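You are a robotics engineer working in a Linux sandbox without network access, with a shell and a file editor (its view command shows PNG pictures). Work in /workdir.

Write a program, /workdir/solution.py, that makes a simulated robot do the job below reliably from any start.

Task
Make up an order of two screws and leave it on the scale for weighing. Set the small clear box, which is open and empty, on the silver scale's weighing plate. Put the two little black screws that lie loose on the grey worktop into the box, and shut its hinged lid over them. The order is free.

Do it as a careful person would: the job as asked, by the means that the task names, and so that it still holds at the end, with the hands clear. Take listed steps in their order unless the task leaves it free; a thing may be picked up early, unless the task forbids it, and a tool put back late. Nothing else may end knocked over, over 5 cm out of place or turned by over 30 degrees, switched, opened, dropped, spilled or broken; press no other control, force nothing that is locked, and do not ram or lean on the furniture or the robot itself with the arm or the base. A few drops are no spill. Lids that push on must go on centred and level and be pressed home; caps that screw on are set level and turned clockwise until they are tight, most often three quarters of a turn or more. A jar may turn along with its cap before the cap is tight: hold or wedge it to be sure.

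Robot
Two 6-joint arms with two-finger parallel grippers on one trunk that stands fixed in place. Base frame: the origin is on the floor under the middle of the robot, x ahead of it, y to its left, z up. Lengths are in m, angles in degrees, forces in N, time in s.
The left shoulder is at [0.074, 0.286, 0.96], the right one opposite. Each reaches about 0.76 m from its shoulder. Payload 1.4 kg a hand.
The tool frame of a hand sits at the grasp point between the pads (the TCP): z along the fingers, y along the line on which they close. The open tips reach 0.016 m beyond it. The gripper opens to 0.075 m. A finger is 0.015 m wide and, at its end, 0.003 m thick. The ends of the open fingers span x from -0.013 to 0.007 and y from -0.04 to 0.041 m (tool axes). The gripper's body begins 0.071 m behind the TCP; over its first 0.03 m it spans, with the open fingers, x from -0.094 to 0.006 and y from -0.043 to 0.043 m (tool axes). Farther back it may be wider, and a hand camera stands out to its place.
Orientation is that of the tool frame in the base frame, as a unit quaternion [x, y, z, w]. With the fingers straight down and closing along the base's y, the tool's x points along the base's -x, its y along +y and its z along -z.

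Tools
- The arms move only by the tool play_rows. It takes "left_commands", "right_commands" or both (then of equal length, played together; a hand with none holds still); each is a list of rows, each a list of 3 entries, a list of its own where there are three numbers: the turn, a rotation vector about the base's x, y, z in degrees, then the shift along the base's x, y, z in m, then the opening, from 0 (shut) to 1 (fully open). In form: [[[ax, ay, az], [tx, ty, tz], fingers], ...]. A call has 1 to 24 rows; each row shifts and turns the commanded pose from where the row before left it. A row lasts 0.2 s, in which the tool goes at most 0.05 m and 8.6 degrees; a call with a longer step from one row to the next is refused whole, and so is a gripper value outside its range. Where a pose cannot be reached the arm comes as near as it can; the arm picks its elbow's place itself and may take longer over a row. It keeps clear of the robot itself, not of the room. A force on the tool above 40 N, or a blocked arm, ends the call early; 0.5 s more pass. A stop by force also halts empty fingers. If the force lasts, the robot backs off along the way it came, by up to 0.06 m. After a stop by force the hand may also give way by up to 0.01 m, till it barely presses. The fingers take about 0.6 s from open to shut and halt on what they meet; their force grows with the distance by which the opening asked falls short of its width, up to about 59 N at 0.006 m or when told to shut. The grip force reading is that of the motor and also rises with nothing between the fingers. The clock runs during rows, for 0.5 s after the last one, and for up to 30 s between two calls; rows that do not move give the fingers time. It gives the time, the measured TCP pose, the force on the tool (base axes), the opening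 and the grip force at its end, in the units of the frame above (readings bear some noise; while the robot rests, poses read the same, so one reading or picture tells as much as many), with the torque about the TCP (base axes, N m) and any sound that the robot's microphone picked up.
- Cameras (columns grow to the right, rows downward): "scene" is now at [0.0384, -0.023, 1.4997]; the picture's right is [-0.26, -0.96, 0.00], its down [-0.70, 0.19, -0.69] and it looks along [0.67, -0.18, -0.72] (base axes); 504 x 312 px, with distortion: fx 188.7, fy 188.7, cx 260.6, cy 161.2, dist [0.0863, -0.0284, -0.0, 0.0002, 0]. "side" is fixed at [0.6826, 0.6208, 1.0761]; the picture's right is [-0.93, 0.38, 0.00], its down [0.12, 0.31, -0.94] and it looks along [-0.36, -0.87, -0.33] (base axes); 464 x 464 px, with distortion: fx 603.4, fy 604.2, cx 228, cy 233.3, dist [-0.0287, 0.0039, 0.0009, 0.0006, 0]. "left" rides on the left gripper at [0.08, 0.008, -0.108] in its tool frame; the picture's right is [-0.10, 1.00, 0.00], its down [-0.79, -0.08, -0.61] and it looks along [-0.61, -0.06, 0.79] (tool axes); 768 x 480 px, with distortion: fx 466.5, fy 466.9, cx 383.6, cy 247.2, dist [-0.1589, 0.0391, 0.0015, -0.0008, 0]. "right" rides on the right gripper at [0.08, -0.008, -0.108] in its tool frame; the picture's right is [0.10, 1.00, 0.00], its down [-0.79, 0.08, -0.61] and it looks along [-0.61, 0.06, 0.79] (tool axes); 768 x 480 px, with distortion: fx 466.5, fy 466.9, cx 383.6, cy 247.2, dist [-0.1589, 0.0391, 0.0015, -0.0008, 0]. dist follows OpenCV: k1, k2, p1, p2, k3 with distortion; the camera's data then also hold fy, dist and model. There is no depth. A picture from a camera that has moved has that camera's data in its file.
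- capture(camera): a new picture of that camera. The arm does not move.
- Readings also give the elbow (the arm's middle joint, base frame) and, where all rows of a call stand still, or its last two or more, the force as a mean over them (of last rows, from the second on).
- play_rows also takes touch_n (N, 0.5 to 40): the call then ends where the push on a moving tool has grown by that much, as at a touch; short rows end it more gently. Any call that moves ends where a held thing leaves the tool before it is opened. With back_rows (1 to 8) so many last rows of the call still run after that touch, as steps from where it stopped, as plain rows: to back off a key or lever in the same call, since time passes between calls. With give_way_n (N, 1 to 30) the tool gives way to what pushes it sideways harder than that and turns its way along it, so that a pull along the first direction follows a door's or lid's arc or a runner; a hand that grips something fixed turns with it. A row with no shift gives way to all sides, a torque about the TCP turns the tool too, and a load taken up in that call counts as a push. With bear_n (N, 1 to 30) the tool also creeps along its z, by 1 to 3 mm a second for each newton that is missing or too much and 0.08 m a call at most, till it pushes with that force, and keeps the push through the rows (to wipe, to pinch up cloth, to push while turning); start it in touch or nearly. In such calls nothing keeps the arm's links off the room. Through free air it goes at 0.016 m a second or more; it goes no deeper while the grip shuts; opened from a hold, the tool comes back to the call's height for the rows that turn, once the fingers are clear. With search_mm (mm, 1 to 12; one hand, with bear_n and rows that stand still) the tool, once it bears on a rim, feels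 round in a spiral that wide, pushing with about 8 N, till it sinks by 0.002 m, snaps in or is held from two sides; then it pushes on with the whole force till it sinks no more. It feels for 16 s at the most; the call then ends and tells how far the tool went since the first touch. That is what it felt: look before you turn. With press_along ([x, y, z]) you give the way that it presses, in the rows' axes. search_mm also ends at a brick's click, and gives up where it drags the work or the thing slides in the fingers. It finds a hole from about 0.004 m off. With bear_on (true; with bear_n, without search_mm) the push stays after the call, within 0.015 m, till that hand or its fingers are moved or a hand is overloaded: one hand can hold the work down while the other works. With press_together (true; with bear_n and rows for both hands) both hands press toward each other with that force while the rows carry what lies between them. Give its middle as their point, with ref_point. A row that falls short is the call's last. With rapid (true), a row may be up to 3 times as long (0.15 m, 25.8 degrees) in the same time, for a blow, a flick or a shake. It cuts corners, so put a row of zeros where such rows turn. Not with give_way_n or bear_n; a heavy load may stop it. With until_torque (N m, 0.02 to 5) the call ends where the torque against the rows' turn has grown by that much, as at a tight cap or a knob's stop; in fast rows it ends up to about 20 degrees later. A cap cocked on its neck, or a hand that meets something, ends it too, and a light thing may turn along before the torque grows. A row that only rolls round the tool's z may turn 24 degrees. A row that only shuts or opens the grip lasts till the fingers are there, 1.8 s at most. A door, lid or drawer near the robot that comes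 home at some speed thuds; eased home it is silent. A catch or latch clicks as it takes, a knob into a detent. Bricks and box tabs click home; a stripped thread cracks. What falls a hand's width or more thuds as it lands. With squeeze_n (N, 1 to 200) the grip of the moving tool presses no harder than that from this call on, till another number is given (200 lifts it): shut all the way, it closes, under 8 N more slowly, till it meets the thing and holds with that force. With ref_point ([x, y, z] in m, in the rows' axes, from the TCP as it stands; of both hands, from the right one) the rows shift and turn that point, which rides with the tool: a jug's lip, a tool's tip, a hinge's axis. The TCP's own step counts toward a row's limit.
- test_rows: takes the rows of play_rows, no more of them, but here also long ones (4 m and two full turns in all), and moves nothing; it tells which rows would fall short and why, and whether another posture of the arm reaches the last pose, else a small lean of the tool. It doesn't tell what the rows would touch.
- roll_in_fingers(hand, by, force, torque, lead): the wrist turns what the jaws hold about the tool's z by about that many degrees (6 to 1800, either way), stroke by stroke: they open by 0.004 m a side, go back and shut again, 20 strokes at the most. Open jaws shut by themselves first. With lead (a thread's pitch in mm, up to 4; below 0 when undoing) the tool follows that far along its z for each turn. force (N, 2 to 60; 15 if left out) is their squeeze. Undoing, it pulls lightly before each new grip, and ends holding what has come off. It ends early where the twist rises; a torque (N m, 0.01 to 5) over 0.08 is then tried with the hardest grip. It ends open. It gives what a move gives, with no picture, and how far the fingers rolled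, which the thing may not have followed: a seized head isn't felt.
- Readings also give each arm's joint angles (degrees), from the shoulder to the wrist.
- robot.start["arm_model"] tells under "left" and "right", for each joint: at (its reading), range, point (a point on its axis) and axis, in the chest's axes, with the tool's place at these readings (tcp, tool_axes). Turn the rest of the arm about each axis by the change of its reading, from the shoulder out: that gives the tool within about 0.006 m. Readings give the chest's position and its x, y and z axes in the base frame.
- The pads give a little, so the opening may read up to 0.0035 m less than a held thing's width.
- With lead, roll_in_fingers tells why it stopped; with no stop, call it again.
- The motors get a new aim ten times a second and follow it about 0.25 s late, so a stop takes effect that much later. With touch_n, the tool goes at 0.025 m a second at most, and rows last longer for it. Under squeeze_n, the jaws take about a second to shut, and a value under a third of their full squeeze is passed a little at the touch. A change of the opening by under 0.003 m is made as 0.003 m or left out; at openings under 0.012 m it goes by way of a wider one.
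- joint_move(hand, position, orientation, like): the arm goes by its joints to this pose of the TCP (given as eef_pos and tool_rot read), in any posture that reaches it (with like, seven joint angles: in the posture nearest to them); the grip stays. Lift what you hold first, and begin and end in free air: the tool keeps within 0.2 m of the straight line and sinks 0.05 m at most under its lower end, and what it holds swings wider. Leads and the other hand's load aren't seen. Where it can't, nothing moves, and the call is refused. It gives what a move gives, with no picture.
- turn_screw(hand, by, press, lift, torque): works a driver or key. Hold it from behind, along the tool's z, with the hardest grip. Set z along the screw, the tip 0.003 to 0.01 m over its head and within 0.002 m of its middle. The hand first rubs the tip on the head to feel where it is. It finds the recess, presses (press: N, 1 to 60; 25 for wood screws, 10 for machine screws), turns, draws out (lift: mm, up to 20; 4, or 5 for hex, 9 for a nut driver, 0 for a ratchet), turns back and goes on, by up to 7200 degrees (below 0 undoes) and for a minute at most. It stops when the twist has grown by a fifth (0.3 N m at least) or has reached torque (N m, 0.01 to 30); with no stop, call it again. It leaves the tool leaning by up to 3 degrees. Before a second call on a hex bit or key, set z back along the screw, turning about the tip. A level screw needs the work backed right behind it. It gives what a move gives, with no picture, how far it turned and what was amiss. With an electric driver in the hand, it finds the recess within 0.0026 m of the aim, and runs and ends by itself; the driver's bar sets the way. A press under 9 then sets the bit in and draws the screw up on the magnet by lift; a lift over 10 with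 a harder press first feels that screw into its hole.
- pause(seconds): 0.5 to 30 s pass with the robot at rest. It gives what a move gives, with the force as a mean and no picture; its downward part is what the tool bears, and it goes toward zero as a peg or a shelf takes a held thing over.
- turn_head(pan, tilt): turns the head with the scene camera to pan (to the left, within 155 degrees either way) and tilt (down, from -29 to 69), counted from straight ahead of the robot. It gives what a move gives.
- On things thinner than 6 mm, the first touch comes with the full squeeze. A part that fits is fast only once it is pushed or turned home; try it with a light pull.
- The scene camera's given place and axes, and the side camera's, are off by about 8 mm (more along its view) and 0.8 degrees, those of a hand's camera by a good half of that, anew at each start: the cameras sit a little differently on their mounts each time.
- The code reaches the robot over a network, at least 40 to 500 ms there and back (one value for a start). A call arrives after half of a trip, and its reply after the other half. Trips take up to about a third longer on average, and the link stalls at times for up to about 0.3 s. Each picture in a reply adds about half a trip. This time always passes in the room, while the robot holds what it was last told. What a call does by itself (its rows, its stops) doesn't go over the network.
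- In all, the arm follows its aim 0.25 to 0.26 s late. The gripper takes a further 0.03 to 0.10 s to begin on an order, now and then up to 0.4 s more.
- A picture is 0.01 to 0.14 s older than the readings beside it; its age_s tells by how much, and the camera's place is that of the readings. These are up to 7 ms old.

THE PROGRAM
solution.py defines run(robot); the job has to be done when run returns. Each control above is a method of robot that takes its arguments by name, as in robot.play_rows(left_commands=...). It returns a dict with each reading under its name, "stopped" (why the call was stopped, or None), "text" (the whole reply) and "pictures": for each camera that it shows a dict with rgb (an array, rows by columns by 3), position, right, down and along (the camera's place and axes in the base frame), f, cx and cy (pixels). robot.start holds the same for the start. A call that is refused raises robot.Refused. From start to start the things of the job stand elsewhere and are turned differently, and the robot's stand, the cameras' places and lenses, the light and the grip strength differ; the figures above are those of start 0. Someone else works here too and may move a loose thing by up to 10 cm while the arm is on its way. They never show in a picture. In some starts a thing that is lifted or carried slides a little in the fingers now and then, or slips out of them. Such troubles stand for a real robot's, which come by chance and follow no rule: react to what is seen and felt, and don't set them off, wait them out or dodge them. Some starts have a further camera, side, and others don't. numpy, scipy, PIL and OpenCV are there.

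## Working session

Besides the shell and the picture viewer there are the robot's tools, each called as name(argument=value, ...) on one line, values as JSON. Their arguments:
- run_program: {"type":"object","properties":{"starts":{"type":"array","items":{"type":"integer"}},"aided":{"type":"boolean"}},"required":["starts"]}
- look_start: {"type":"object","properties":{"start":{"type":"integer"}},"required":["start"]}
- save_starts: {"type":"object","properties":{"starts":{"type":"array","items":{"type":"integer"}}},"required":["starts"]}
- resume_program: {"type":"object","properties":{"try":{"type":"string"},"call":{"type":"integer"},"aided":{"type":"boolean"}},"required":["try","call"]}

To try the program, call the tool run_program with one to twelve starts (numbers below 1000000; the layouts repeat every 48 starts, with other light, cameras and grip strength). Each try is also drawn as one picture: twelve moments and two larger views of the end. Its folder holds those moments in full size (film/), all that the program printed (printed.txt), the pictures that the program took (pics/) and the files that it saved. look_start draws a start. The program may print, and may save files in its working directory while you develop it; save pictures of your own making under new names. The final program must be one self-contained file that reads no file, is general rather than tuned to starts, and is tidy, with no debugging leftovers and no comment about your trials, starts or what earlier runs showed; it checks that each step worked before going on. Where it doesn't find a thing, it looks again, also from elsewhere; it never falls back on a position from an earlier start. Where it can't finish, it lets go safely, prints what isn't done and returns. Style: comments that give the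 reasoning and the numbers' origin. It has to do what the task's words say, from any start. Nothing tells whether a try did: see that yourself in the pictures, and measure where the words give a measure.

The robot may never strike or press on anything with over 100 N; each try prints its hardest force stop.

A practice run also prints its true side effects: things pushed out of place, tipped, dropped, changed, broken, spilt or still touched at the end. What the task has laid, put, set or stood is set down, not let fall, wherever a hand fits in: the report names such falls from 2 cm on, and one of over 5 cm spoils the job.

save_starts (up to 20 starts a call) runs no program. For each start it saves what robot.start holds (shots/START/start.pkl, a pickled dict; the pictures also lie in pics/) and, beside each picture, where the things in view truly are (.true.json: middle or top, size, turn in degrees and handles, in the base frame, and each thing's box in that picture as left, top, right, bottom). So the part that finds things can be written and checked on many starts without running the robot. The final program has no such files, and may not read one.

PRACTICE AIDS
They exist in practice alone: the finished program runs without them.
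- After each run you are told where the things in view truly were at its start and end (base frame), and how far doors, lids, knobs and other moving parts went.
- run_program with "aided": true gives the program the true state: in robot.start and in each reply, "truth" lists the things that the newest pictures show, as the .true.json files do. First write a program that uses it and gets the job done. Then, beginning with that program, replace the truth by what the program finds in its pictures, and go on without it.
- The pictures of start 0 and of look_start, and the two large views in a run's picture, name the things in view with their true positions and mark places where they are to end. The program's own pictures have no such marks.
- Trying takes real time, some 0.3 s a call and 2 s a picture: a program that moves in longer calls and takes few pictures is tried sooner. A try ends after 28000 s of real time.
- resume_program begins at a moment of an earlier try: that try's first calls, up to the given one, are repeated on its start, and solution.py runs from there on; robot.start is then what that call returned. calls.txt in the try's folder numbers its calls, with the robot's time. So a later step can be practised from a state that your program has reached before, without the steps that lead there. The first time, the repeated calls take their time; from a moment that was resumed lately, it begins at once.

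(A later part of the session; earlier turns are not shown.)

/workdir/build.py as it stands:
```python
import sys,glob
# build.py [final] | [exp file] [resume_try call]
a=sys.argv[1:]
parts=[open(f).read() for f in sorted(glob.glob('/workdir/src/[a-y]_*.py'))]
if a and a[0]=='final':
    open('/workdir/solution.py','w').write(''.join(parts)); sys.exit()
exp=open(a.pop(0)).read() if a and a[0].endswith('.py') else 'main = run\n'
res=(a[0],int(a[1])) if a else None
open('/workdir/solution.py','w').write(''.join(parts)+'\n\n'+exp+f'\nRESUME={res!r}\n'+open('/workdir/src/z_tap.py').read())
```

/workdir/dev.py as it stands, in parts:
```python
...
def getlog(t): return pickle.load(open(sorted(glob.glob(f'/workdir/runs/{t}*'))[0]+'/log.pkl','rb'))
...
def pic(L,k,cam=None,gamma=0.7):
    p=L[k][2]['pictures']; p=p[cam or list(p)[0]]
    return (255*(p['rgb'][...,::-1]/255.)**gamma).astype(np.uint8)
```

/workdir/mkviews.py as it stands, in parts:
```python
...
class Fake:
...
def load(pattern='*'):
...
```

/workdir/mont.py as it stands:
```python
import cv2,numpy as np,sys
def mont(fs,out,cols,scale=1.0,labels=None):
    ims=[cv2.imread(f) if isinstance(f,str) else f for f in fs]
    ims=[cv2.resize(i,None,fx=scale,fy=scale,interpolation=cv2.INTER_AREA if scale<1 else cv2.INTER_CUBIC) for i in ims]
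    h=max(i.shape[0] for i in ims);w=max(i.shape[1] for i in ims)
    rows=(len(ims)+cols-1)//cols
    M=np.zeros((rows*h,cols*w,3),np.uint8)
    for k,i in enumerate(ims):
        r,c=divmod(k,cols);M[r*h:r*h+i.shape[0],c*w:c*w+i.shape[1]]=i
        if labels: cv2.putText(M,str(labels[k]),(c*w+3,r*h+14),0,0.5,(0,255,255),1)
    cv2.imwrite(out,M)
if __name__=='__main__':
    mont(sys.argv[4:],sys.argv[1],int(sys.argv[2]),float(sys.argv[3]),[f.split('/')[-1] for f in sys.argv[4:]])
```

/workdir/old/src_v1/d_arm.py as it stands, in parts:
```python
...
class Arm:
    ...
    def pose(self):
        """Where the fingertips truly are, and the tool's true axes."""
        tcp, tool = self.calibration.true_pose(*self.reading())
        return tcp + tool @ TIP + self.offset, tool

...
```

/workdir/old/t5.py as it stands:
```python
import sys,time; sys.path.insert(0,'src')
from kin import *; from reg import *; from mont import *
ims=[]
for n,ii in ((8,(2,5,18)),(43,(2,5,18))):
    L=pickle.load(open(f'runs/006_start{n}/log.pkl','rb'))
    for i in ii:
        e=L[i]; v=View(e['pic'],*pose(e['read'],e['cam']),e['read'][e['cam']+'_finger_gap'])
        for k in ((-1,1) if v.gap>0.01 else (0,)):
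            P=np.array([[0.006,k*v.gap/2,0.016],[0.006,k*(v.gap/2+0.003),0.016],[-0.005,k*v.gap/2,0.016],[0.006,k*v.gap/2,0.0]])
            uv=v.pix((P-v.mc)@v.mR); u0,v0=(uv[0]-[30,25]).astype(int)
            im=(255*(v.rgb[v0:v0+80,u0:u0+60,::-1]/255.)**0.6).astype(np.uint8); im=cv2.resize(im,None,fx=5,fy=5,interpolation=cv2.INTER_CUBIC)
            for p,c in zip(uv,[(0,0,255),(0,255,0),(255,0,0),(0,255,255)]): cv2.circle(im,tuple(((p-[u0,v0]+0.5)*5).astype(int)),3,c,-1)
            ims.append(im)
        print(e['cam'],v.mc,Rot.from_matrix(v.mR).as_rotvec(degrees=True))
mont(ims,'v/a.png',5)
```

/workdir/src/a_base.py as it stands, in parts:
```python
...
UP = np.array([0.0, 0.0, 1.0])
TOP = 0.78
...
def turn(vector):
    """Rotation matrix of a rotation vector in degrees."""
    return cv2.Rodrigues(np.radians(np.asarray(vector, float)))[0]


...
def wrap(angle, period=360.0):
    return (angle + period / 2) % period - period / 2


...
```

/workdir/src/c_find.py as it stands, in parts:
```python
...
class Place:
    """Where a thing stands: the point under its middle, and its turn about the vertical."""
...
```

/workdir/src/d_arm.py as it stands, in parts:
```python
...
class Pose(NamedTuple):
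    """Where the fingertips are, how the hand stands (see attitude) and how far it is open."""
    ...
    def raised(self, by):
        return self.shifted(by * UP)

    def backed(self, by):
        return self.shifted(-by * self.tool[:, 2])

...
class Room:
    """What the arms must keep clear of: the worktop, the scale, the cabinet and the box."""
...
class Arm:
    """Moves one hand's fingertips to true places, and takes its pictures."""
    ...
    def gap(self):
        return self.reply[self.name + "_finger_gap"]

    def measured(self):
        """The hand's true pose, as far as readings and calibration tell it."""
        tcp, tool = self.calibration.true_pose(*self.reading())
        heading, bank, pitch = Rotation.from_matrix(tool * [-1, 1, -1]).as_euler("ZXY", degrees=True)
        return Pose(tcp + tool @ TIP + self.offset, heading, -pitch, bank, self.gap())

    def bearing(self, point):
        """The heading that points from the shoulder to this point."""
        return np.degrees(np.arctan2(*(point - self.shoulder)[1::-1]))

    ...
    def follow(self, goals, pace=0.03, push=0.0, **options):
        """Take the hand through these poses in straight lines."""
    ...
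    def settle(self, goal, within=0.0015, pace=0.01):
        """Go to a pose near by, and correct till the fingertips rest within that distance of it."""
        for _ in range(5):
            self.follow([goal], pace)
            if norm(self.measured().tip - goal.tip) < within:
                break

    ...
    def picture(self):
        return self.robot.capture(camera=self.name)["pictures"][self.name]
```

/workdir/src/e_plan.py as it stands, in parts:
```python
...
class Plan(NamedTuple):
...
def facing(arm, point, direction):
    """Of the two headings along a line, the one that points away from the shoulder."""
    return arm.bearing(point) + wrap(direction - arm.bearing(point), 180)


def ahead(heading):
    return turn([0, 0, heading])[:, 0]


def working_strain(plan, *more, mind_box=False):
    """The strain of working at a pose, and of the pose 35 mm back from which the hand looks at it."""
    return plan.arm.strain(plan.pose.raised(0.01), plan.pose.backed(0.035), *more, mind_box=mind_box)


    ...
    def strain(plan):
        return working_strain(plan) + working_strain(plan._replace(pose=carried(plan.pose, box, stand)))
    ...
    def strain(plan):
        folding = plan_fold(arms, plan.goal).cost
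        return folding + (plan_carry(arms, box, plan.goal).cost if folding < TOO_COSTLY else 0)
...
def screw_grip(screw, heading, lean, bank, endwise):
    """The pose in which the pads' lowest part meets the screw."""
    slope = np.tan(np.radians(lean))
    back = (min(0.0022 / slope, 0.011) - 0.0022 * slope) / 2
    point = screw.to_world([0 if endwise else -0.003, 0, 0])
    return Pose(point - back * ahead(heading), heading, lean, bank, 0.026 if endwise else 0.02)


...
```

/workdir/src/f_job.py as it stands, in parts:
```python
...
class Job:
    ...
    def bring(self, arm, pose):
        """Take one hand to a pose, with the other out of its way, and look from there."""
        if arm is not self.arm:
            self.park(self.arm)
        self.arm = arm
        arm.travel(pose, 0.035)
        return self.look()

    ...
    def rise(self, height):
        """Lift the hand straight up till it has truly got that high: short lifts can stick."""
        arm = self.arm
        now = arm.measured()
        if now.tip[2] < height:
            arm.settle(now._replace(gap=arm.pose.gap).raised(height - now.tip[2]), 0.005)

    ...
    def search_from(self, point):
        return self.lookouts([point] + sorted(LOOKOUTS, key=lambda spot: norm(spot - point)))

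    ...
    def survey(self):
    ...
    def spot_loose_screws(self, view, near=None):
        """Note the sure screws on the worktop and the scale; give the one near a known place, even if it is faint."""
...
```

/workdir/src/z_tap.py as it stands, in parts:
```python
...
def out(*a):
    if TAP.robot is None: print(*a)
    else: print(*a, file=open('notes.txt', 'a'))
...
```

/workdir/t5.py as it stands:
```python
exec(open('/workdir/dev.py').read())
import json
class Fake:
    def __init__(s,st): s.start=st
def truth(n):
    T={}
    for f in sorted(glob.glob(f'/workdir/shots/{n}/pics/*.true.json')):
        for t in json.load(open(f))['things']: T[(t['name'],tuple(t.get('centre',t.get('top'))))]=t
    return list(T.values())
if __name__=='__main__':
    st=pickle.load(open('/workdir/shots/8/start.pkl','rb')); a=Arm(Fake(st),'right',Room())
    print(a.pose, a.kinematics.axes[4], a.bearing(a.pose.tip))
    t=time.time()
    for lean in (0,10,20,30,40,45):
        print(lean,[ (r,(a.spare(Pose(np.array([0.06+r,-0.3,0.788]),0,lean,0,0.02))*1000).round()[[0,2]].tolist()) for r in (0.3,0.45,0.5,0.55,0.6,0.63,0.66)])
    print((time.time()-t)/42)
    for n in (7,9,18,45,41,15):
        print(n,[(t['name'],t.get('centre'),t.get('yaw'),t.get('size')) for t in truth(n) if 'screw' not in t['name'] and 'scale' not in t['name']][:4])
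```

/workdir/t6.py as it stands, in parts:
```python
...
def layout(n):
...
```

```bash
cd /workdir && cat t6.py; cat src/c_find.py
```

```text
exec(open('/workdir/t5.py').read().split("if __name__")[0])
def layout(n):
    T=truth(n); g=lambda k:[t for t in T if t['name']==k]
    sc=g('kitchen scale')[0]; scale=Place(*sc['centre'][:2],PLATE,sc['yaw']+90)
    b=g('clear screw box')[0]; box=Place(*b['centre'][:2],TOP,b['yaw'])
    scr=[Place(*t['centre'][:2],TOP,t['yaw']) for t in g('motor screw') if t['centre'][2]<0.79]
    inw=scale.axes[:,0]; d=max(scale.point@inw+0.115,box.point@inw+0.045)
    if abs(scale.yaw)<1: d=min(x for x in (0.645,0.695,0.745) if x>=d)
    for t in T:
        if 'cabinet drawer' in t['name']: d=np.array(t['centre'])[:2]@inw[:2]-0.07
        if t['name']=='top drawer' and abs(scale.yaw)<1: d=t['centre'][0]+0.134
    d={18:0.545,45:0.595}.get(n,d)
    return scale,box,scr,Place(*(inw*d)[:2],TOP,scale.yaw)
if __name__=='__main__':
  for n in (map(int,sys.argv[1:]) if sys.argv[1:] else range(48)):
    st=pickle.load(open(f'/workdir/shots/{n}/start.pkl','rb')); room=Room(); arms=[Arm(Fake(st),h,room) for h in('right','left')]
    room.scale,box,scr,room.cabinet=layout(n); t=time.time(); room.box=box
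    S=plan_stand(arms,room.scale,box); dt=time.time()-t
    if S.goal is None: print(n,'NO STAND'); continue
    C=plan_carry(arms,box,S.goal); F=plan_fold(arms,S.goal); D=[plan_reach([a],S.goal.point,0.013) for a in arms]
    f=lambda P:f"{P.arm.name[0]} h{P.pose.heading:.0f} l{P.pose.lean} c{P.cost:.1f}" if P.arm else 'NONE'
    out=f"{n} {dt:.0f}s off{((room.scale.to_local(S.goal.point)-PAN_MIDDLE)[:2]*1000).round().astype(int)} y{S.goal.yaw:.0f} carry {f(C)} {'L' if C.goal>0.01 else ''} fold {f(F)} drop {[p.pose and p.pose.lean for p in D]}"
    room.box=S.goal
    for s in scr:
        P=plan_screw(arms,s); out+=f" | {f(P)}"+(f" b{P.pose.bank} {P.goal}" if P.arm and (P.pose.bank or P.goal) else '')
    print(out,flush=True)


PLATE = TOP + 0.018
SCALE_HALF = np.array([0.110, 0.085])
PAN_MIDDLE = np.array([0.018, 0.0, 0.0])
BOX_HALF = np.array([0.0305, 0.0165])
BOX_HEIGHT = 0.011
HINGE = np.array([0.0, 0.017, 0.012])
LID_WIDTH = 0.034
LID_OPEN = 150.0
SCREW_AXIS = 0.0025


class Place:
    """Where a thing stands: the point under its middle, and its turn about the vertical."""

    def __init__(self, x, y, z, yaw, score=0.0):
        self.point, self.yaw, self.score = np.array([x, y, z]), wrap(yaw), score
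        self.axes = turn([0, 0, yaw])

    def to_world(self, points):
        return np.asarray(points) @ self.axes.T + self.point

    def to_local(self, points):
        return (np.asarray(points) - self.point) @ self.axes


def along_lines(corners, spacing, closed=True):
    """Points along a polygon's sides, each with the side's direction (rows of six)."""
    corners = np.array(corners, float)
    rows = []
    for a, b in zip(corners, np.roll(corners, -1, 0) if closed else corners[1:]):
        count = max(1, round(norm(b - a) / spacing))
        rows += [np.r_[a + (b - a) * (k + 0.5) / count, (b - a) / norm(b - a)] for k in range(count)]
    return np.array(rows)


def rectangle(half, z, middle=(0, 0)):
    return [(middle[0] + i * half[0], middle[1] + j * half[1], z) for i, j in ((1, 1), (-1, 1), (-1, -1), (1, -1))]


def scale_outline(spacing):
    radius = 0.02
    angles = np.radians([90 * k + a for k in range(4) for a in (0, 30, 60, 90)])
    middles = np.repeat(rectangle(SCALE_HALF - radius, 0), 4, axis=0)
    ring = np.radians(np.arange(0, 360, 45))
    return np.r_[along_lines(middles + radius * np.c_[np.cos(angles), np.sin(angles), 0 * angles], spacing * 2),
                 along_lines(rectangle((0.0125, 0.0305), 0, (-0.086, 0)), spacing),
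                 along_lines([-0.086, -0.055, 0] + 0.0085 * np.c_[np.cos(ring), np.sin(ring), 0 * ring], spacing)]


def lid_point(angle, out, along=0.0):
    """A point of the lid, so far out from the hinge, in the box's own axes."""
    return HINGE + [along, -out * np.cos(np.radians(angle)), out * np.sin(np.radians(angle))]


def tray_outline(spacing):
    return np.r_[along_lines(rectangle(BOX_HALF, BOX_HEIGHT - 0.0005), spacing),
                 along_lines(rectangle(BOX_HALF, 0.0008), spacing * 1.5)]


def lid_outline(angle, spacing):
    corners = [lid_point(angle, out, side * BOX_HALF[0])
               for out, side in ((0.001, 1), (LID_WIDTH, 1), (LID_WIDTH, -1), (0.001, -1))]
    return along_lines(corners, spacing, closed=False)


def edge_field(view, distance):
    """Edges as complex numbers: strength up to 1, angle twice the edge's direction."""
    smooth = blur(view.grey, np.clip(0.0008 * view.focal / distance, 1.0, 2.5))
    slope = cv2.Sobel(smooth, -1, 1, 0) / 8 + 1j * cv2.Sobel(smooth, -1, 0, 1) / 8
    return -slope ** 2 / (np.abs(slope) ** 2 + 0.025 ** 2) * view.free


def ridge_field(view, distance):
    """The same for the clear box, whose edges show as thin bluish lines or, in flat light, as faint steps."""
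    sigma = np.clip(0.0005 * view.focal / distance, 1.1, 2.2)
    colours = np.log(view.rgb.astype(np.float32) + 10)
    smooth = blur(colours[..., 2] - 0.5 * colours[..., 0], sigma)
    xx, yy, xy = (cv2.Sobel(smooth, -1, *order) * sigma ** 2 / 4 for order in ((2, 0), (0, 2), (1, 1)))
    bend = (xx - yy) + 2j * xy
    slope = (cv2.Sobel(smooth, -1, 1, 0) + 1j * cv2.Sobel(smooth, -1, 0, 1)) * sigma / 8
    field = bend * np.clip(-(xx + yy) / (np.abs(bend) + 1e-6), 0, 1) - 0.25 * slope ** 2 / (np.abs(slope) + 1e-6)
    return field / (np.abs(field) + 1e-6) * np.tanh(np.abs(field) / 0.012) * view.free


class Evidence:
    """How well lines in space agree with the edges or ridges of some pictures."""

    def __init__(self, views, field_of, near):
        self.views = views
        fields = [field_of(v, norm(v.place - near)) for v in views]
        self.fields = [np.dstack([f.real, f.imag, v.free]).astype(np.float32) for f, v in zip(fields, views)]

    def at(self, points, directions):
        """Agreement (-1 to 1) of each line piece, and the number of pictures that show it."""
        total, shown = 0, 0
        for view, field in zip(self.views, self.fields):
            pixels = view.project(points)
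            step = view.project(points + 0.001 * directions) - pixels
            step = step[..., 0] + 1j * step[..., 1]
            values = np.stack([sample(field[..., k], pixels) for k in range(3)], -1)
            total = total + ((values[..., 0] + 1j * values[..., 1]) * np.conj(step) / (step + 1e-9)).real
            shown = shown + values[..., 2]
        return total, shown

    def score(self, outline, place):
        total, shown = self.at(place.to_world(outline[:, :3]), outline[:, 3:] @ place.axes.T)
        return np.mean((total - 0.1 * shown) / np.maximum(shown, 1) ** 0.7) / max(shown.max(), 1) ** 0.3

    def refine(self, outline, place):
        z = place.point[2]
        best, score = climb(lambda p: self.score(outline, Place(p[0], p[1], z, p[2])),
                            [*place.point[:2], place.yaw], [0.001, 0.001, 1.5])
        return Place(best[0], best[1], z, best[2], score)

    def search(self, outline, low, high, z, yaws, cell, keep=5):
        """The likeliest places of an outline whose middle lies between two corners of the floor plan."""
        border = int(np.linalg.norm(outline[:, :2], axis=1).max() / cell) + 2
        xs, ys = (np.arange(a - border * cell, b + border * cell, cell) for a, b in zip(low, high))
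        plan = np.dstack([*np.meshgrid(xs, ys), np.zeros((len(ys), len(xs)))]).astype(np.float32)
        fields = [blur(f, 0.8) for f in self.fields]
        layers, maps = {}, {}

        def agreement(height, heading, rise):
            if height not in layers:
                points = plan + np.float32([0, 0, z + height * 0.002])
                layers[height] = []
                for view, field in zip(self.views, fields):
                    pixels = view.project(points)
                    steps = [(view.project(points + 0.002 * e) - pixels).view(np.complex64)[..., 0]
                             for e in np.eye(3, dtype=np.float32)]
                    layers[height].append((cv2.remap(field, pixels, None, cv2.INTER_LINEAR), steps))
            if (height, heading, rise) not in maps:
                direction = turn([0, 0, heading * 15]) @ turn([0, -rise * 15, 0])[:, 0]
                total, shown = 0, 0
                for values, steps in layers[height]:
                    step = sum(float(d) * s for d, s in zip(direction, steps))
                    total = total + ((values[..., 0] + 1j * values[..., 1]) * np.conj(step) / (step + 1e-9)).real
                    shown = shown + values[..., 2]
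                maps[height, heading, rise] = total / np.maximum(shown, 1) ** 0.7
            return maps[height, heading, rise]

        rows, columns = len(ys) - 2 * border, len(xs) - 2 * border
        found = []
        for yaw in yaws:
            axes, total = turn([0, 0, yaw]), np.zeros((rows, columns), np.float32)
            for point, direction in zip(outline[:, :3] @ axes.T, outline[:, 3:] @ axes.T):
                rise = round(np.degrees(np.arcsin(direction[2])) / 15)
                heading = round(np.degrees(np.arctan2(direction[1], direction[0])) / 15) % (24 if rise else 12)
                j, i = np.round(point[:2] / cell).astype(int) + border
                total += agreement(round(point[2] / 0.002), heading, rise)[i:i + rows, j:j + columns]
            _, peak, _, (j, i) = cv2.minMaxLoc(total)
            found.append(Place(xs[j + border], ys[i + border], z, yaw, peak))
        distinct = []
        for place in sorted(found, key=lambda p: -p.score):
            if all(norm(place.point - p.point) > 4 * cell or abs(wrap(place.yaw - p.yaw)) > 10 for p in distinct):
                distinct.append(place)
        return distinct[:keep]


WORK_LOW, WORK_HIGH = np.array([0.28, -0.34]), np.array([0.76, 0.36])


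def find_scale(views):
    evidence = Evidence(views, edge_field, np.array([0.5, 0, PLATE]))
    guesses = evidence.search(scale_outline(0.008), WORK_LOW + 0.08, WORK_HIGH - 0.08, PLATE, range(0, 360, 3), 0.002)
    return max((evidence.refine(scale_outline(0.004), g) for g in guesses), key=lambda p: p.score)


def box_outline(angle, spacing):
    return np.r_[tray_outline(spacing), lid_outline(angle, spacing)]


def find_box(views, low, high, z, yaws=range(0, 360, 4), angle=LID_OPEN, cell=0.0015):
    evidence = Evidence(views, ridge_field, np.r_[(low + high) / 2, z])
    guesses = evidence.search(box_outline(angle, 0.006), low, high, z, yaws, cell)
    return sorted((evidence.refine(box_outline(angle, 0.003), g) for g in guesses), key=lambda p: -p.score)


def refind_box(views, box, reach, angles=(LID_OPEN,)):
    """The box within that reach of its last place, and which of these lid angles fits best."""
    evidence = Evidence(views, ridge_field, box.point)
    outline = box_outline(angles[0], 0.005) if len(angles) == 1 else tray_outline(0.004)
    low, high = box.point[:2] - reach, box.point[:2] + reach
    best = None
    for guess in evidence.search(outline, low, high, box.point[2], box.yaw + np.arange(-24, 25, 3), 0.001, 3):
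        guess = evidence.refine(outline, guess)
        angle = max(angles, key=lambda a: evidence.score(lid_outline(a, 0.003), guess))
        guess = evidence.refine(box_outline(angle, 0.003), guess)
        if best is None or guess.score > best[0].score:
            best = guess, angle
    return best


def find_cabinet(views, scale):
    """The foot of the blue cabinet's front, its x axis pointing into the cabinet; None if it isn't seen."""
    feet = []
    for view in views:
        if view.matches < 60:
            continue
        pixels = view.project(GRID_POINTS)
        colours = blur(np.log(view.rgb.astype(np.float32) + 6), 1.0)
        blue = cv2.remap(colours[..., 2] - colours[..., 0], pixels, None, cv2.INTER_LINEAR)
        blue = (blue > np.median(blue[view.worktop]) + 0.35) & (cv2.remap(view.free, pixels, None, cv2.INTER_NEAREST) > 0)
        blue &= ~hidden_by_scale(view, scale, GRID_POINTS, 0.004)
        blue = cv2.morphologyEx(blue.astype(np.uint8), cv2.MORPH_OPEN, np.ones((5, 5), np.uint8)) > 0
        rows = np.flatnonzero(blue.any(1))[::4]
        feet += [(GRID_X[0, j], GRID_Y[i, 0]) for i, j in zip(rows, blue[rows].argmax(1))]
    if len(feet) < 15:
        return None
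    fronts = []
    for yaw in np.arange(-60, 60.1, 0.5):
        inward = turn([0, 0, yaw])[:2, 0]
        depth = np.sort(np.array(feet) @ inward)
        support = np.searchsorted(depth, depth + 0.005) - np.arange(len(depth)) * 1.5
        fronts.append(Place(*inward * depth[support.argmax()], TOP, yaw, support.max()))
    best = max(fronts, key=lambda front: front.score)
    return best if best.score >= 12 else None


def scale_distance(scale, points):
    """How far points lie outside the scale's rounded footprint (negative inside)."""
    beyond = np.abs(scale.to_local(points)[..., :2]) - (SCALE_HALF - 0.02)
    return np.linalg.norm(np.maximum(beyond, 0), axis=-1) + np.minimum(beyond.max(-1), 0) - 0.02


def hidden_by_scale(view, scale, points, margin):
    """Whether worktop points lie under the scale or, as this view looks, behind it."""
    raised = view.place + (points - view.place) * (view.place[2] - PLATE) / (view.place[2] - points[..., 2:])
    return np.minimum(scale_distance(scale, points), scale_distance(scale, raised)) < margin


def darkness(view):
    """How much darker each pixel is than its surroundings, from 0 to 1."""
    bright = blur(view.rgb.astype(np.float32).mean(2), 0.8)
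    around = cv2.morphologyEx(cv2.morphologyEx(bright, cv2.MORPH_OPEN, disc(3)), cv2.MORPH_CLOSE, disc(11))
    return np.clip(1 - (bright + 2) / (around + 2), 0, 1)


def screw_shape(view, place, origin, size, fine=3):
    """A lying M3 x 8 screw's silhouette in a window of the picture."""
    ring = np.radians(np.arange(0, 360, 30))
    shape = np.zeros((size * fine, size * fine), np.uint8)
    for ends, radius in (((-0.0055, -0.0025), 0.00275), ((-0.0025, 0.0055), 0.0015)):
        points = [(x, radius * np.cos(a), SCREW_AXIS - 0.1 * x + radius * np.sin(a)) for x in ends for a in ring]
        pixels = (view.project(place.to_world(points)) - origin + 0.5) * fine - 0.5
        cv2.fillConvexPoly(shape, cv2.convexHull(np.round(pixels).astype(np.int32)), 255)
    return blur(cv2.resize(shape, (size, size), interpolation=cv2.INTER_AREA).astype(np.float32) / 255, 1.0)


def fit_screw(view, dark, pixel, z):
    """The screw that best explains a dark spot; its score is the likeness, up to 1."""
    point = view.back_project([pixel], z + SCREW_AXIS)[0]
    half = int(0.009 * view.focal / norm(point - view.place)) + 3
    slack = half // 2 + 1
    origin = np.round(pixel) - half
    window = cv2.getRectSubPix(dark, (2 * (half + slack) + 1,) * 2, tuple((origin + half).astype(float)))
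    best = None
    for yaws in (np.arange(0, 360, 20), np.array([-10, -5, 5, 10])):
        for yaw in yaws + (best.yaw if best else 0):
            shape = screw_shape(view, Place(*point[:2], z, yaw), origin, 2 * half + 1)
            _, likeness, _, shift = cv2.minMaxLoc(cv2.matchTemplate(window, shape, cv2.TM_CCOEFF_NORMED))
            if best is None or likeness > best.score:
                middle = view.back_project([pixel + np.array(shift) - slack], z + SCREW_AXIS)[0]
                best = Place(*middle[:2], z, yaw, likeness)
    return best


def spot_screws(view, z, allowed):
    """Screws lying by themselves on the level z, at points that pass the test given; the likeliest first."""
    dark = darkness(view)
    count, labels, stats, middles = cv2.connectedComponentsWithStats((dark > 0.4).astype(np.uint8))
    points = view.back_project(middles, z + SCREW_AXIS)
    found = []
    for k in np.flatnonzero(allowed(points[1:])) + 1 if count > 1 else ():
        left, top, width, height, area = stats[k]
        pixel_size = norm(points[k] - view.place) / view.focal
        if not (8e-6 < area * pixel_size ** 2 < 9e-5 and max(width, height) * pixel_size < 0.018):
            continue
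        spot = (labels == k).astype(np.uint8)
        inner = cv2.dilate(spot, disc(2)) > 0
        ring = (cv2.dilate(spot, disc(6)) > 0) & ~inner
        # The corner of a shadow is no darker than the rest of it; a screw is darker than all around it.
        contrast = np.percentile(view.grey[ring], 15) - np.percentile(view.grey[spot > 0], 25)
        if contrast > 0.2 and view.free[inner].all():
            found.append(fit_screw(view, dark, middles[k], z))
    return sorted((screw for screw in found if screw.score > 0.7), key=lambda screw: -screw.score)
```

```bash
cd /workdir && cat > t16.py <<'E'
exec(open('/workdir/t6.py').read().split("if __name__=='__main__':\n  for")[0])
from collections import Counter
res=[]
for n in range(48):
    st=pickle.load(open(f'/workdir/shots/{n}/start.pkl','rb')); room=Room(); arms=[Arm(Fake(st),h,room) for h in('right','left')]
    room.scale,box,scr,room.cabinet=layout(n)
    for s in scr:
        row=[]
        for endwise,tol in ((0,0),(0,20),(1,0),(1,20)):
            best=99
            for lean in (0,6,12,20,28,34,40,45):
                if any(working_strain(Plan(0,a,screw_grip(s,facing(a,s.point,s.yaw+k+90*endwise)+flip,lean,0,endwise)))<1.5 for a in arms for k in {0,tol,-tol,tol/2,-tol/2} for flip in (0,)):
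                    best=lean;break
            row.append(best)
        res.append(row)
res=np.array(res)
for k,name in enumerate(['across','across20','end','end20']): print(name,sorted(Counter(res[:,k]).items()))
print('any20',sorted(Counter(np.minimum(res[:,1],res[:,3])).items()))
print('any0',sorted(Counter(np.minimum(res[:,0],res[:,2])).items()))
E
python3 t16.py | sed 's/np.int64//g'
```

```text
across [((0), 69), ((6), 8), ((12), 1), ((20), 3), ((28), 3), ((45), 1), ((99), 8)]
across20 [((0), 71), ((6), 7), ((12), 1), ((20), 5), ((28), 2), ((34), 1), ((40), 2), ((45), 1), ((99), 3)]
end [((0), 69), ((6), 6), ((12), 2), ((20), 7), ((28), 5), ((34), 1), ((45), 1), ((99), 2)]
end20 [((0), 73), ((6), 3), ((12), 1), ((20), 9), ((28), 3), ((34), 1), ((45), 1), ((99), 2)]
any20 [((0), 78), ((6), 1), ((20), 7), ((28), 3), ((34), 1), ((40), 1), ((45), 1), ((99), 1)]
any0 [((0), 74), ((6), 4), ((20), 7), ((28), 4), ((34), 1), ((45), 2), ((99), 1)]/workdir/src/e_plan.py:132: RuntimeWarning: divide by zero encountered in scalar divide
  back = (min(0.0022 / slope, 0.011) - 0.0022 * slope) / 2
```

```bash
cd /workdir && cat > exp/p3.py <<'E'
def main(robot):
    rng = np.random.default_rng(int(abs(robot.start['left_eef_pos'][0]) * 1e4) + 2)
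    j = Job(robot); j.survey(); room = j.room
    screw = max(j.loose, key=lambda s: s.point[1] + (s.score > 0.9)); arm = j.arms[1]
    home = np.array([room.scale.point[0] - 0.02, room.scale.point[1] + 0.16, TOP])
    force = lambda: arm.reply['left_finger_force']
    def ask(g, **kw):
        st = ''
        try: arm.grip(g, **kw)
        except Setback: st = 'S'
        return f"[{g*1000:.1f}>{arm.gap()*1000:.1f}/{force():.0f}{st}]"
    for trial in range(40):
        try:
            for k in range(200):
                heading, lean = arm.bearing(screw.point) + rng.uniform(-50, 50), rng.choice([3, 8, 14] if k < 150 else [20, 28])
                if trial and k < 100 and abs(wrap(screw.yaw - heading, 180)) > 30: continue
                if arm.strain(Pose(screw.point + 0.01 * UP, heading, lean, gap=0.02), Pose(screw.point, heading, lean, gap=0.02).backed(0.035)) < 1.5: break
            else: return
            v = j.bring(arm, Pose(screw.point, heading, lean, gap=0.02).backed(0.035))
            seen = j.spot_loose_screws(v, screw)
            if seen is None:
                j.loose = []; out('T lost', len(robot.log))
                for v in j.search_from(screw.point):
                    j.spot_loose_screws(v); c = [s for s in j.loose if s.point[1] > room.scale.point[1]]
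                    if c: screw = c[0]; break
                else: return
                continue
            screw = seen; rel = wrap(screw.yaw - heading); endwise = abs(wrap(rel, 180)) > 50
            grip = screw_grip(screw, heading, lean, 0, endwise)
            arm.settle(grip.raised(0.009)); arm.follow([grip.raised(-0.002)], 0.004, push=True)
            err = (arm.measured().tip - grip.tip) @ turn([0, 0, heading]) * 1000
            if err[2] > 5: out('T blocked'); return
            if trial < 12: arm.picture()
            log = ask(0.0)
            k = len(robot.log)
            if trial < 12: arm.picture()
            ok = False; st = 0
            if arm.gap() > 0.001:
                up = grip._replace(gap=arm.pose.gap)
                try:
                    arm.follow([up.raised(0.012)], 0.01)
                    new = up._replace(tip=home, heading=arm.bearing(home) + rng.uniform(-35, 35))
                    arm.follow([new.raised(0.014)], 0.02); ok = arm.gap() > 0.001
                    if ok: 
                        arm.follow([new], 0.006, push=True); screw = Place(*(home + 0.004 * ahead(new.heading))[:2], TOP, rel + new.heading if not endwise else new.heading + 90)
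                except Setback: st += 2
            out(f'T #{k} rel {rel:.0f} l{lean} e {err[0]:.1f} {err[1]:.1f} {err[2]:.1f} {log} ok{int(ok)} {st} {arm.gap()*1000:.1f}')
            arm.grip(0.02); j.rise(TOP + 0.02)
        except Setback as e:
            out('T setback', e); j.rise(TOP + 0.03)
E
python3 build.py exp/p3.py
```

```text
(no output)
```

run_program(starts=[43,3])

```text
start 43: the program ran to its end; ended at 88 s after 66 calls; force stops 0; side effects: none; picture: runs/024_start43/film.png
truly, at the start (base frame, m): clear screw box middle [0.47, -0.206, 0.785], turned -101.0 degrees; kitchen scale pan top [0.522, 0.01, 0.798], turned -90.0 degrees; motor screw middle [0.522, -0.225, 0.783], turned 120.0 degrees; screw box top [0.47, -0.206, 0.784], turned -101.0 degrees; motor screw middle [0.547, 0.132, 0.783], turned -127.0 degrees; screw box lid middle [0.502, -0.212, 0.8], turned to 150.0 degrees (shut 0.0, open 150.0); kitchen scale tare button middle [0.418, -0.045, 0.799], slid to -0.0 (shut 0.0, open 0.002); kitchen scale middle [0.504, 0.01, 0.789], turned -90.0 degrees; top drawer middle [0.511, 0.01, 0.668], slid to 0.0 (shut 0.0, open 0.365); motor screw middle [0.688, 0.155, 0.892], turned -70.0 degrees; top second parts cabinet drawer middle [0.715, 0.058, 1.015], slid to 0.0 (shut 0.0, open 0.125); top third parts cabinet drawer middle [0.715, -0.039, 1.015], slid to 0.0 (shut 0.0, open 0.125); middle second parts cabinet drawer middle [0.715, 0.058, 0.917], slid to 0.0 (shut 0.0, open 0.125); middle third parts cabinet drawer middle [0.715, -0.039, 0.917], slid to 0.0 (shut 0.0, open 0.125)
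truly, at the end (base frame, m): clear screw box middle [0.47, -0.206, 0.785], turned -101.0 degrees; kitchen scale pan top [0.522, 0.01, 0.798], turned -90.0 degrees; screw box top [0.47, -0.206, 0.784], turned -101.0 degrees; motor screw middle [0.601, 0.143, 0.783], turned 126.0 degrees; screw box lid middle [0.502, -0.212, 0.8], turned to 150.0 degrees (shut 0.0, open 150.0); kitchen scale tare button middle [0.418, -0.045, 0.799], slid to -0.0 (shut 0.0, open 0.002); kitchen scale middle [0.504, 0.01, 0.789], turned -90.0 degrees; top drawer middle [0.511, 0.01, 0.668], slid to 0.0 (shut 0.0, open 0.365); motor screw middle [0.688, 0.155, 0.892], turned -70.0 degrees; middle second parts cabinet drawer middle [0.715, 0.058, 0.917], slid to 0.0 (shut 0.0, open 0.125); small servo middle [0.697, 0.056, 0.806], turned -80.0 degrees; motor screw middle [0.713, 0.155, 0.892], turned -70.0 degrees; middle left parts cabinet drawer middle [0.715, 0.155, 0.917], slid to 0.0 (shut 0.0, open 0.125); small servo middle [0.697, 0.153, 0.806], turned -80.0 degrees; top second parts cabinet drawer middle [0.715, 0.058, 1.015], slid to 0.0 (shut 0.0, open 0.125); bottom second parts cabinet drawer middle [0.715, 0.058, 0.82], slid to 0.0 (shut 0.0, open 0.125)
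truly, parts that move: screw box lid turns from 0 (shut) to 150 (open) degrees: 150 at the start, 150 to 150 on the way, 150 at the end; kitchen scale tare button slides from 0 (shut) to 2 (open) mm: -0 at the start, -0 to -0 on the way, -0 at the end; top drawer slides from 0 (shut) to 365 (open) mm: 0 at the start, 0 to 0 on the way, 0 at the end; top second parts cabinet drawer slides from 0 (shut) to 125 (open) mm: 0 at the start, 0 to 0 on the way, 0 at the end; top third parts cabinet drawer slides from 0 (shut) to 125 (open) mm: 0 at the start, 0 to 0 on the way, 0 at the end; middle second parts cabinet drawer slides from 0 (shut) to 125 (open) mm: 0 at the start, 0 to 0 on the way, 0 at the end; middle third parts cabinet drawer slides from 0 (shut) to 125 (open) mm: 0 at the start, 0 to 0 on the way, 0 at the end; top right parts cabinet drawer slides from 0 (shut) to 125 (open) mm: 0 at the start, 0 to 0 on the way, 0 at the end

start 3: the program ran to its end; ended at 219 s after 187 calls; force stops 1, the hardest at 40 N; side effects: none; picture: runs/024_start3/film.png
truly, at the start (base frame, m): clear screw box middle [0.6, -0.083, 0.785], turned 78.0 degrees; kitchen scale pan top [0.528, 0.113, 0.798], turned -90.0 degrees; motor screw middle [0.48, -0.125, 0.783], turned -117.0 degrees; screw box top [0.6, -0.083, 0.784], turned 78.0 degrees; motor screw middle [0.558, 0.264, 0.783], turned 77.0 degrees; screw box lid middle [0.568, -0.077, 0.8], turned to 150.0 degrees (shut 0.0, open 150.0); kitchen scale tare button middle [0.424, 0.058, 0.799], slid to -0.0 (shut 0.0, open 0.002); kitchen scale middle [0.51, 0.113, 0.789], turned -90.0 degrees; top drawer middle [0.561, 0.06, 0.668], slid to 0.0 (shut 0.0, open 0.365); top second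 parts cabinet drawer middle [0.765, 0.108, 1.015], slid to 0.0 (shut 0.0, open 0.125)
truly, at the end (base frame, m): clear screw box middle [0.6, -0.083, 0.785], turned 78.0 degrees; kitchen scale pan top [0.528, 0.113, 0.798], turned -90.0 degrees; motor screw middle [0.48, -0.125, 0.783], turned -117.0 degrees; screw box top [0.6, -0.083, 0.784], turned 78.0 degrees; screw box lid middle [0.568, -0.077, 0.8], turned to 150.0 degrees (shut 0.0, open 150.0); kitchen scale tare button middle [0.424, 0.058, 0.799], slid to -0.0 (shut 0.0, open 0.002); kitchen scale middle [0.51, 0.113, 0.789], turned -90.0 degrees; sprung minus contact middle [0.418, 0.599, 0.776], slid to -0.0 (shut 0.0, open 0.005); bench brush middle [0.3, 0.64, 0.764], turned -80.0 degrees; test button middle [0.463, 0.593, 0.771], slid to -0.0 (shut 0.0, open 0.003); middle right parts cabinet drawer middle [0.765, -0.086, 0.917], slid to 0.0 (shut 0.0, open 0.125); cell tester middle [0.45, 0.62, 0.765], turned -99.0 degrees; top right parts cabinet drawer middle [0.765, -0.086, 1.015], slid to 0.0 (shut 0.0, open 0.125); bottom right parts cabinet drawer middle [0.765, -0.086, 0.82], slid to 0.0 (shut 0.0, open 0.125); steel parts dish middle [0.595, 0.5, 0.767], turned -90.0 degrees; top drawer middle [0.561, 0.06, 0.668], slid to 0.0 (shut 0.0, open 0.365)
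truly, parts that move: screw box lid turns from 0 (shut) to 150 (open) degrees: 150 at the start, 150 to 150 on the way, 150 at the end; kitchen scale tare button slides from 0 (shut) to 2 (open) mm: -0 at the start, -0 to -0 on the way, -0 at the end; top drawer slides from 0 (shut) to 365 (open) mm: 0 at the start, 0 to 0 on the way, 0 at the end; top second parts cabinet drawer slides from 0 (shut) to 125 (open) mm: 0 at the start, 0 to 0 on the way, 0 at the end; sprung minus contact slides from 0 (shut) to 5 (open) mm: -0 at the start, -0 to -0 on the way, -0 at the end; test button slides from 0 (shut) to 3 (open) mm: -0 at the start, -0 to -0 on the way, -0 at the end; top right parts cabinet drawer slides from 0 (shut) to 125 (open) mm: 0 at the start, 0 to 0 on the way, 0 at the end; middle right parts cabinet drawer slides from 0 (shut) to 125 (open) mm: 0 at the start, 0 to 0 on the way, 0 at the end
```

```bash
cd /workdir && for d in runs/024*; do echo $d; grep -E '^T|thud' $d/notes.txt | cut -c3-150; done
```

```text
runs/024_start3
lost 18
#27 rel -23 l14 e 0.7 -1.4 2.7 [0.0>1.5/52] ok1 0 1.5
#41 rel 14 l3 e 1.0 1.6 1.4 [0.0>4.2/52] ok1 0 4.2
#53 rel -20 l14 e -0.1 0.6 0.9 [0.0>1.5/52] ok1 0 1.5
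#68 rel 12 l3 e -0.6 -0.4 1.1 [0.0>3.8/52] ok1 0 3.8
#80 rel -29 l14 e 0.3 1.2 1.4 [0.0>4.2/52] ok1 0 4.2
#92 rel 16 l8 e 0.7 0.1 1.2 [0.0>4.2/52] ok1 0 4.2
#104 rel 6 l3 e 0.1 0.4 1.4 [0.0>0.0/39S] ok0 0 0.0
#115 rel 4 l14 e 1.1 0.1 0.2 [0.0>1.5/52] ok1 0 1.5
#131 rel -33 l14 e 0.3 -0.6 2.2 [0.0>4.2/52] ok1 0 4.2
#146 rel 9 l14 e -0.2 0.8 0.7 [0.0>4.2/52] ok1 0 4.2
57 !!  heard: thud, thud
#158 rel -22 l8 e 1.1 -0.9 2.8 [0.0>0.0/40] ok0 0 0.0
lost 163
runs/024_start43
#22 rel -96 l28 e -1.2 -0.8 1.3 [0.0>9.9/56] ok1 0 9.7
#36 rel -56 l8 e 1.2 0.4 1.7 [0.0>9.5/56] ok1 0 9.5
#52 rel -56 l8 e 1.0 -0.4 1.4 [0.0>0.0/39] ok0 0 0.0
lost 57
```

```bash
cd /workdir && cat > /tmp/a.py <<'E'
exec(open('/workdir/dev.py').read())
L=getlog('024_start3')
ims=[];labs=[]
for k in (27,41,53,104,115,158):
    cs=[i for i in range(k-8,k+1) if L[i][0]=='capture'][-3:]
    for i in cs:
        im=pic(L,i); ims.append(im[200:440,230:530]); labs.append(i)
mont(ims,'/workdir/v/a.png',6,1.0,labs)
E
python3 /tmp/a.py
```

```text
(no output)
```

View /workdir/v/a.png

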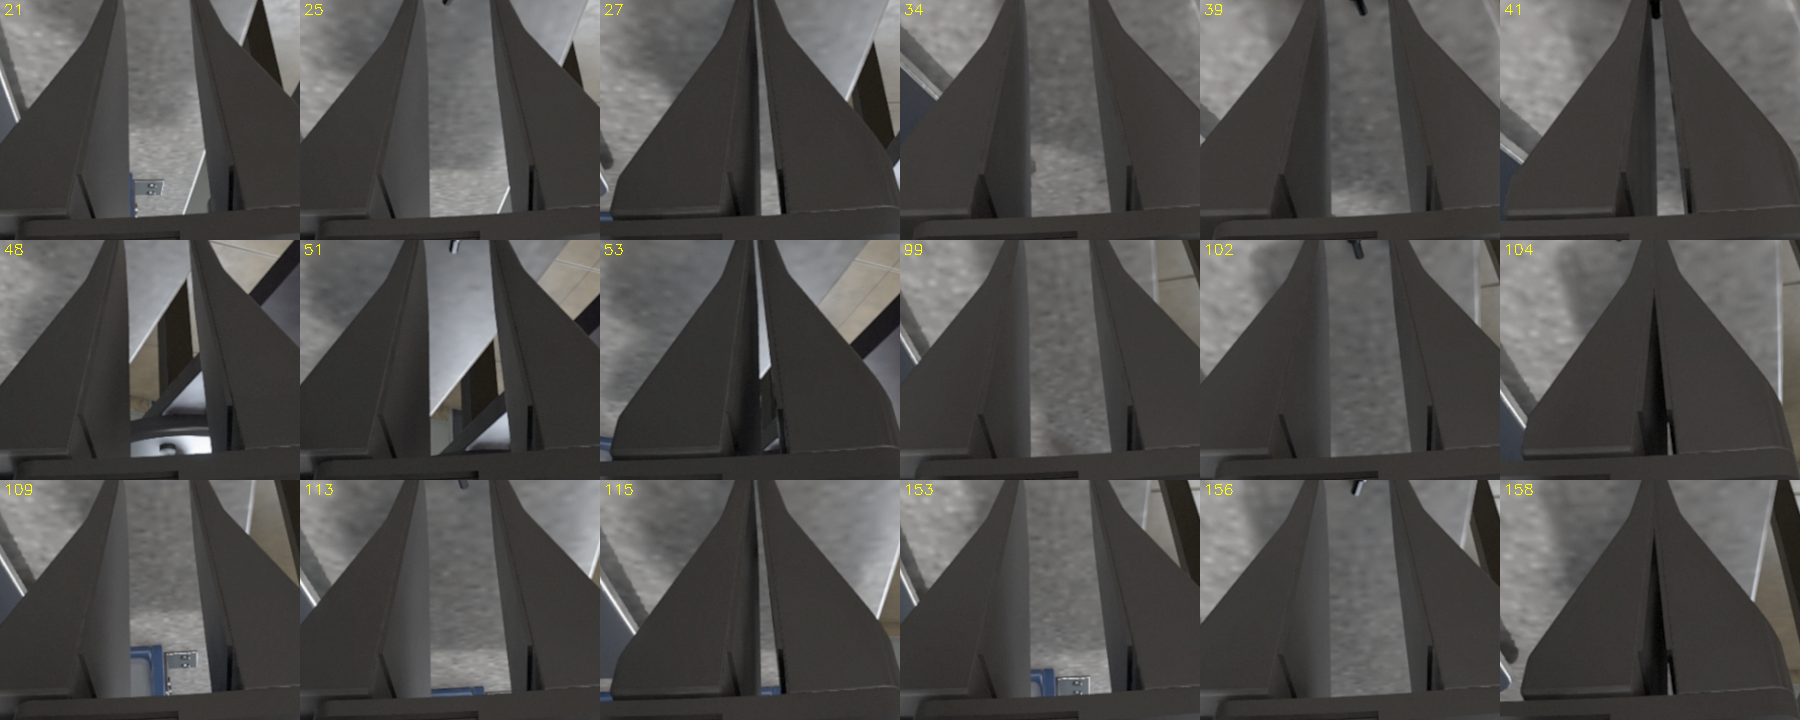

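```bash
cd /workdir && cat > /tmp/a.py <<'E'
exec(open('/workdir/dev.py').read())
L=getlog('024_start3')
ims=[];labs=[]
for k in (27,41,53,104,115,158):
    cs=[i for i in range(k-8,k+1) if L[i][0]=='capture'][-2:]
    for i in cs:
        im=pic(L,i); ims.append(cv2.resize(im[160:230,330:440],None,fx=3,fy=3,interpolation=cv2.INTER_CUBIC)); labs.append(i)
mont(ims,'/workdir/v/a.png',4,1.0,labs)
E
python3 /tmp/a.py
```

```text
(no output)
```

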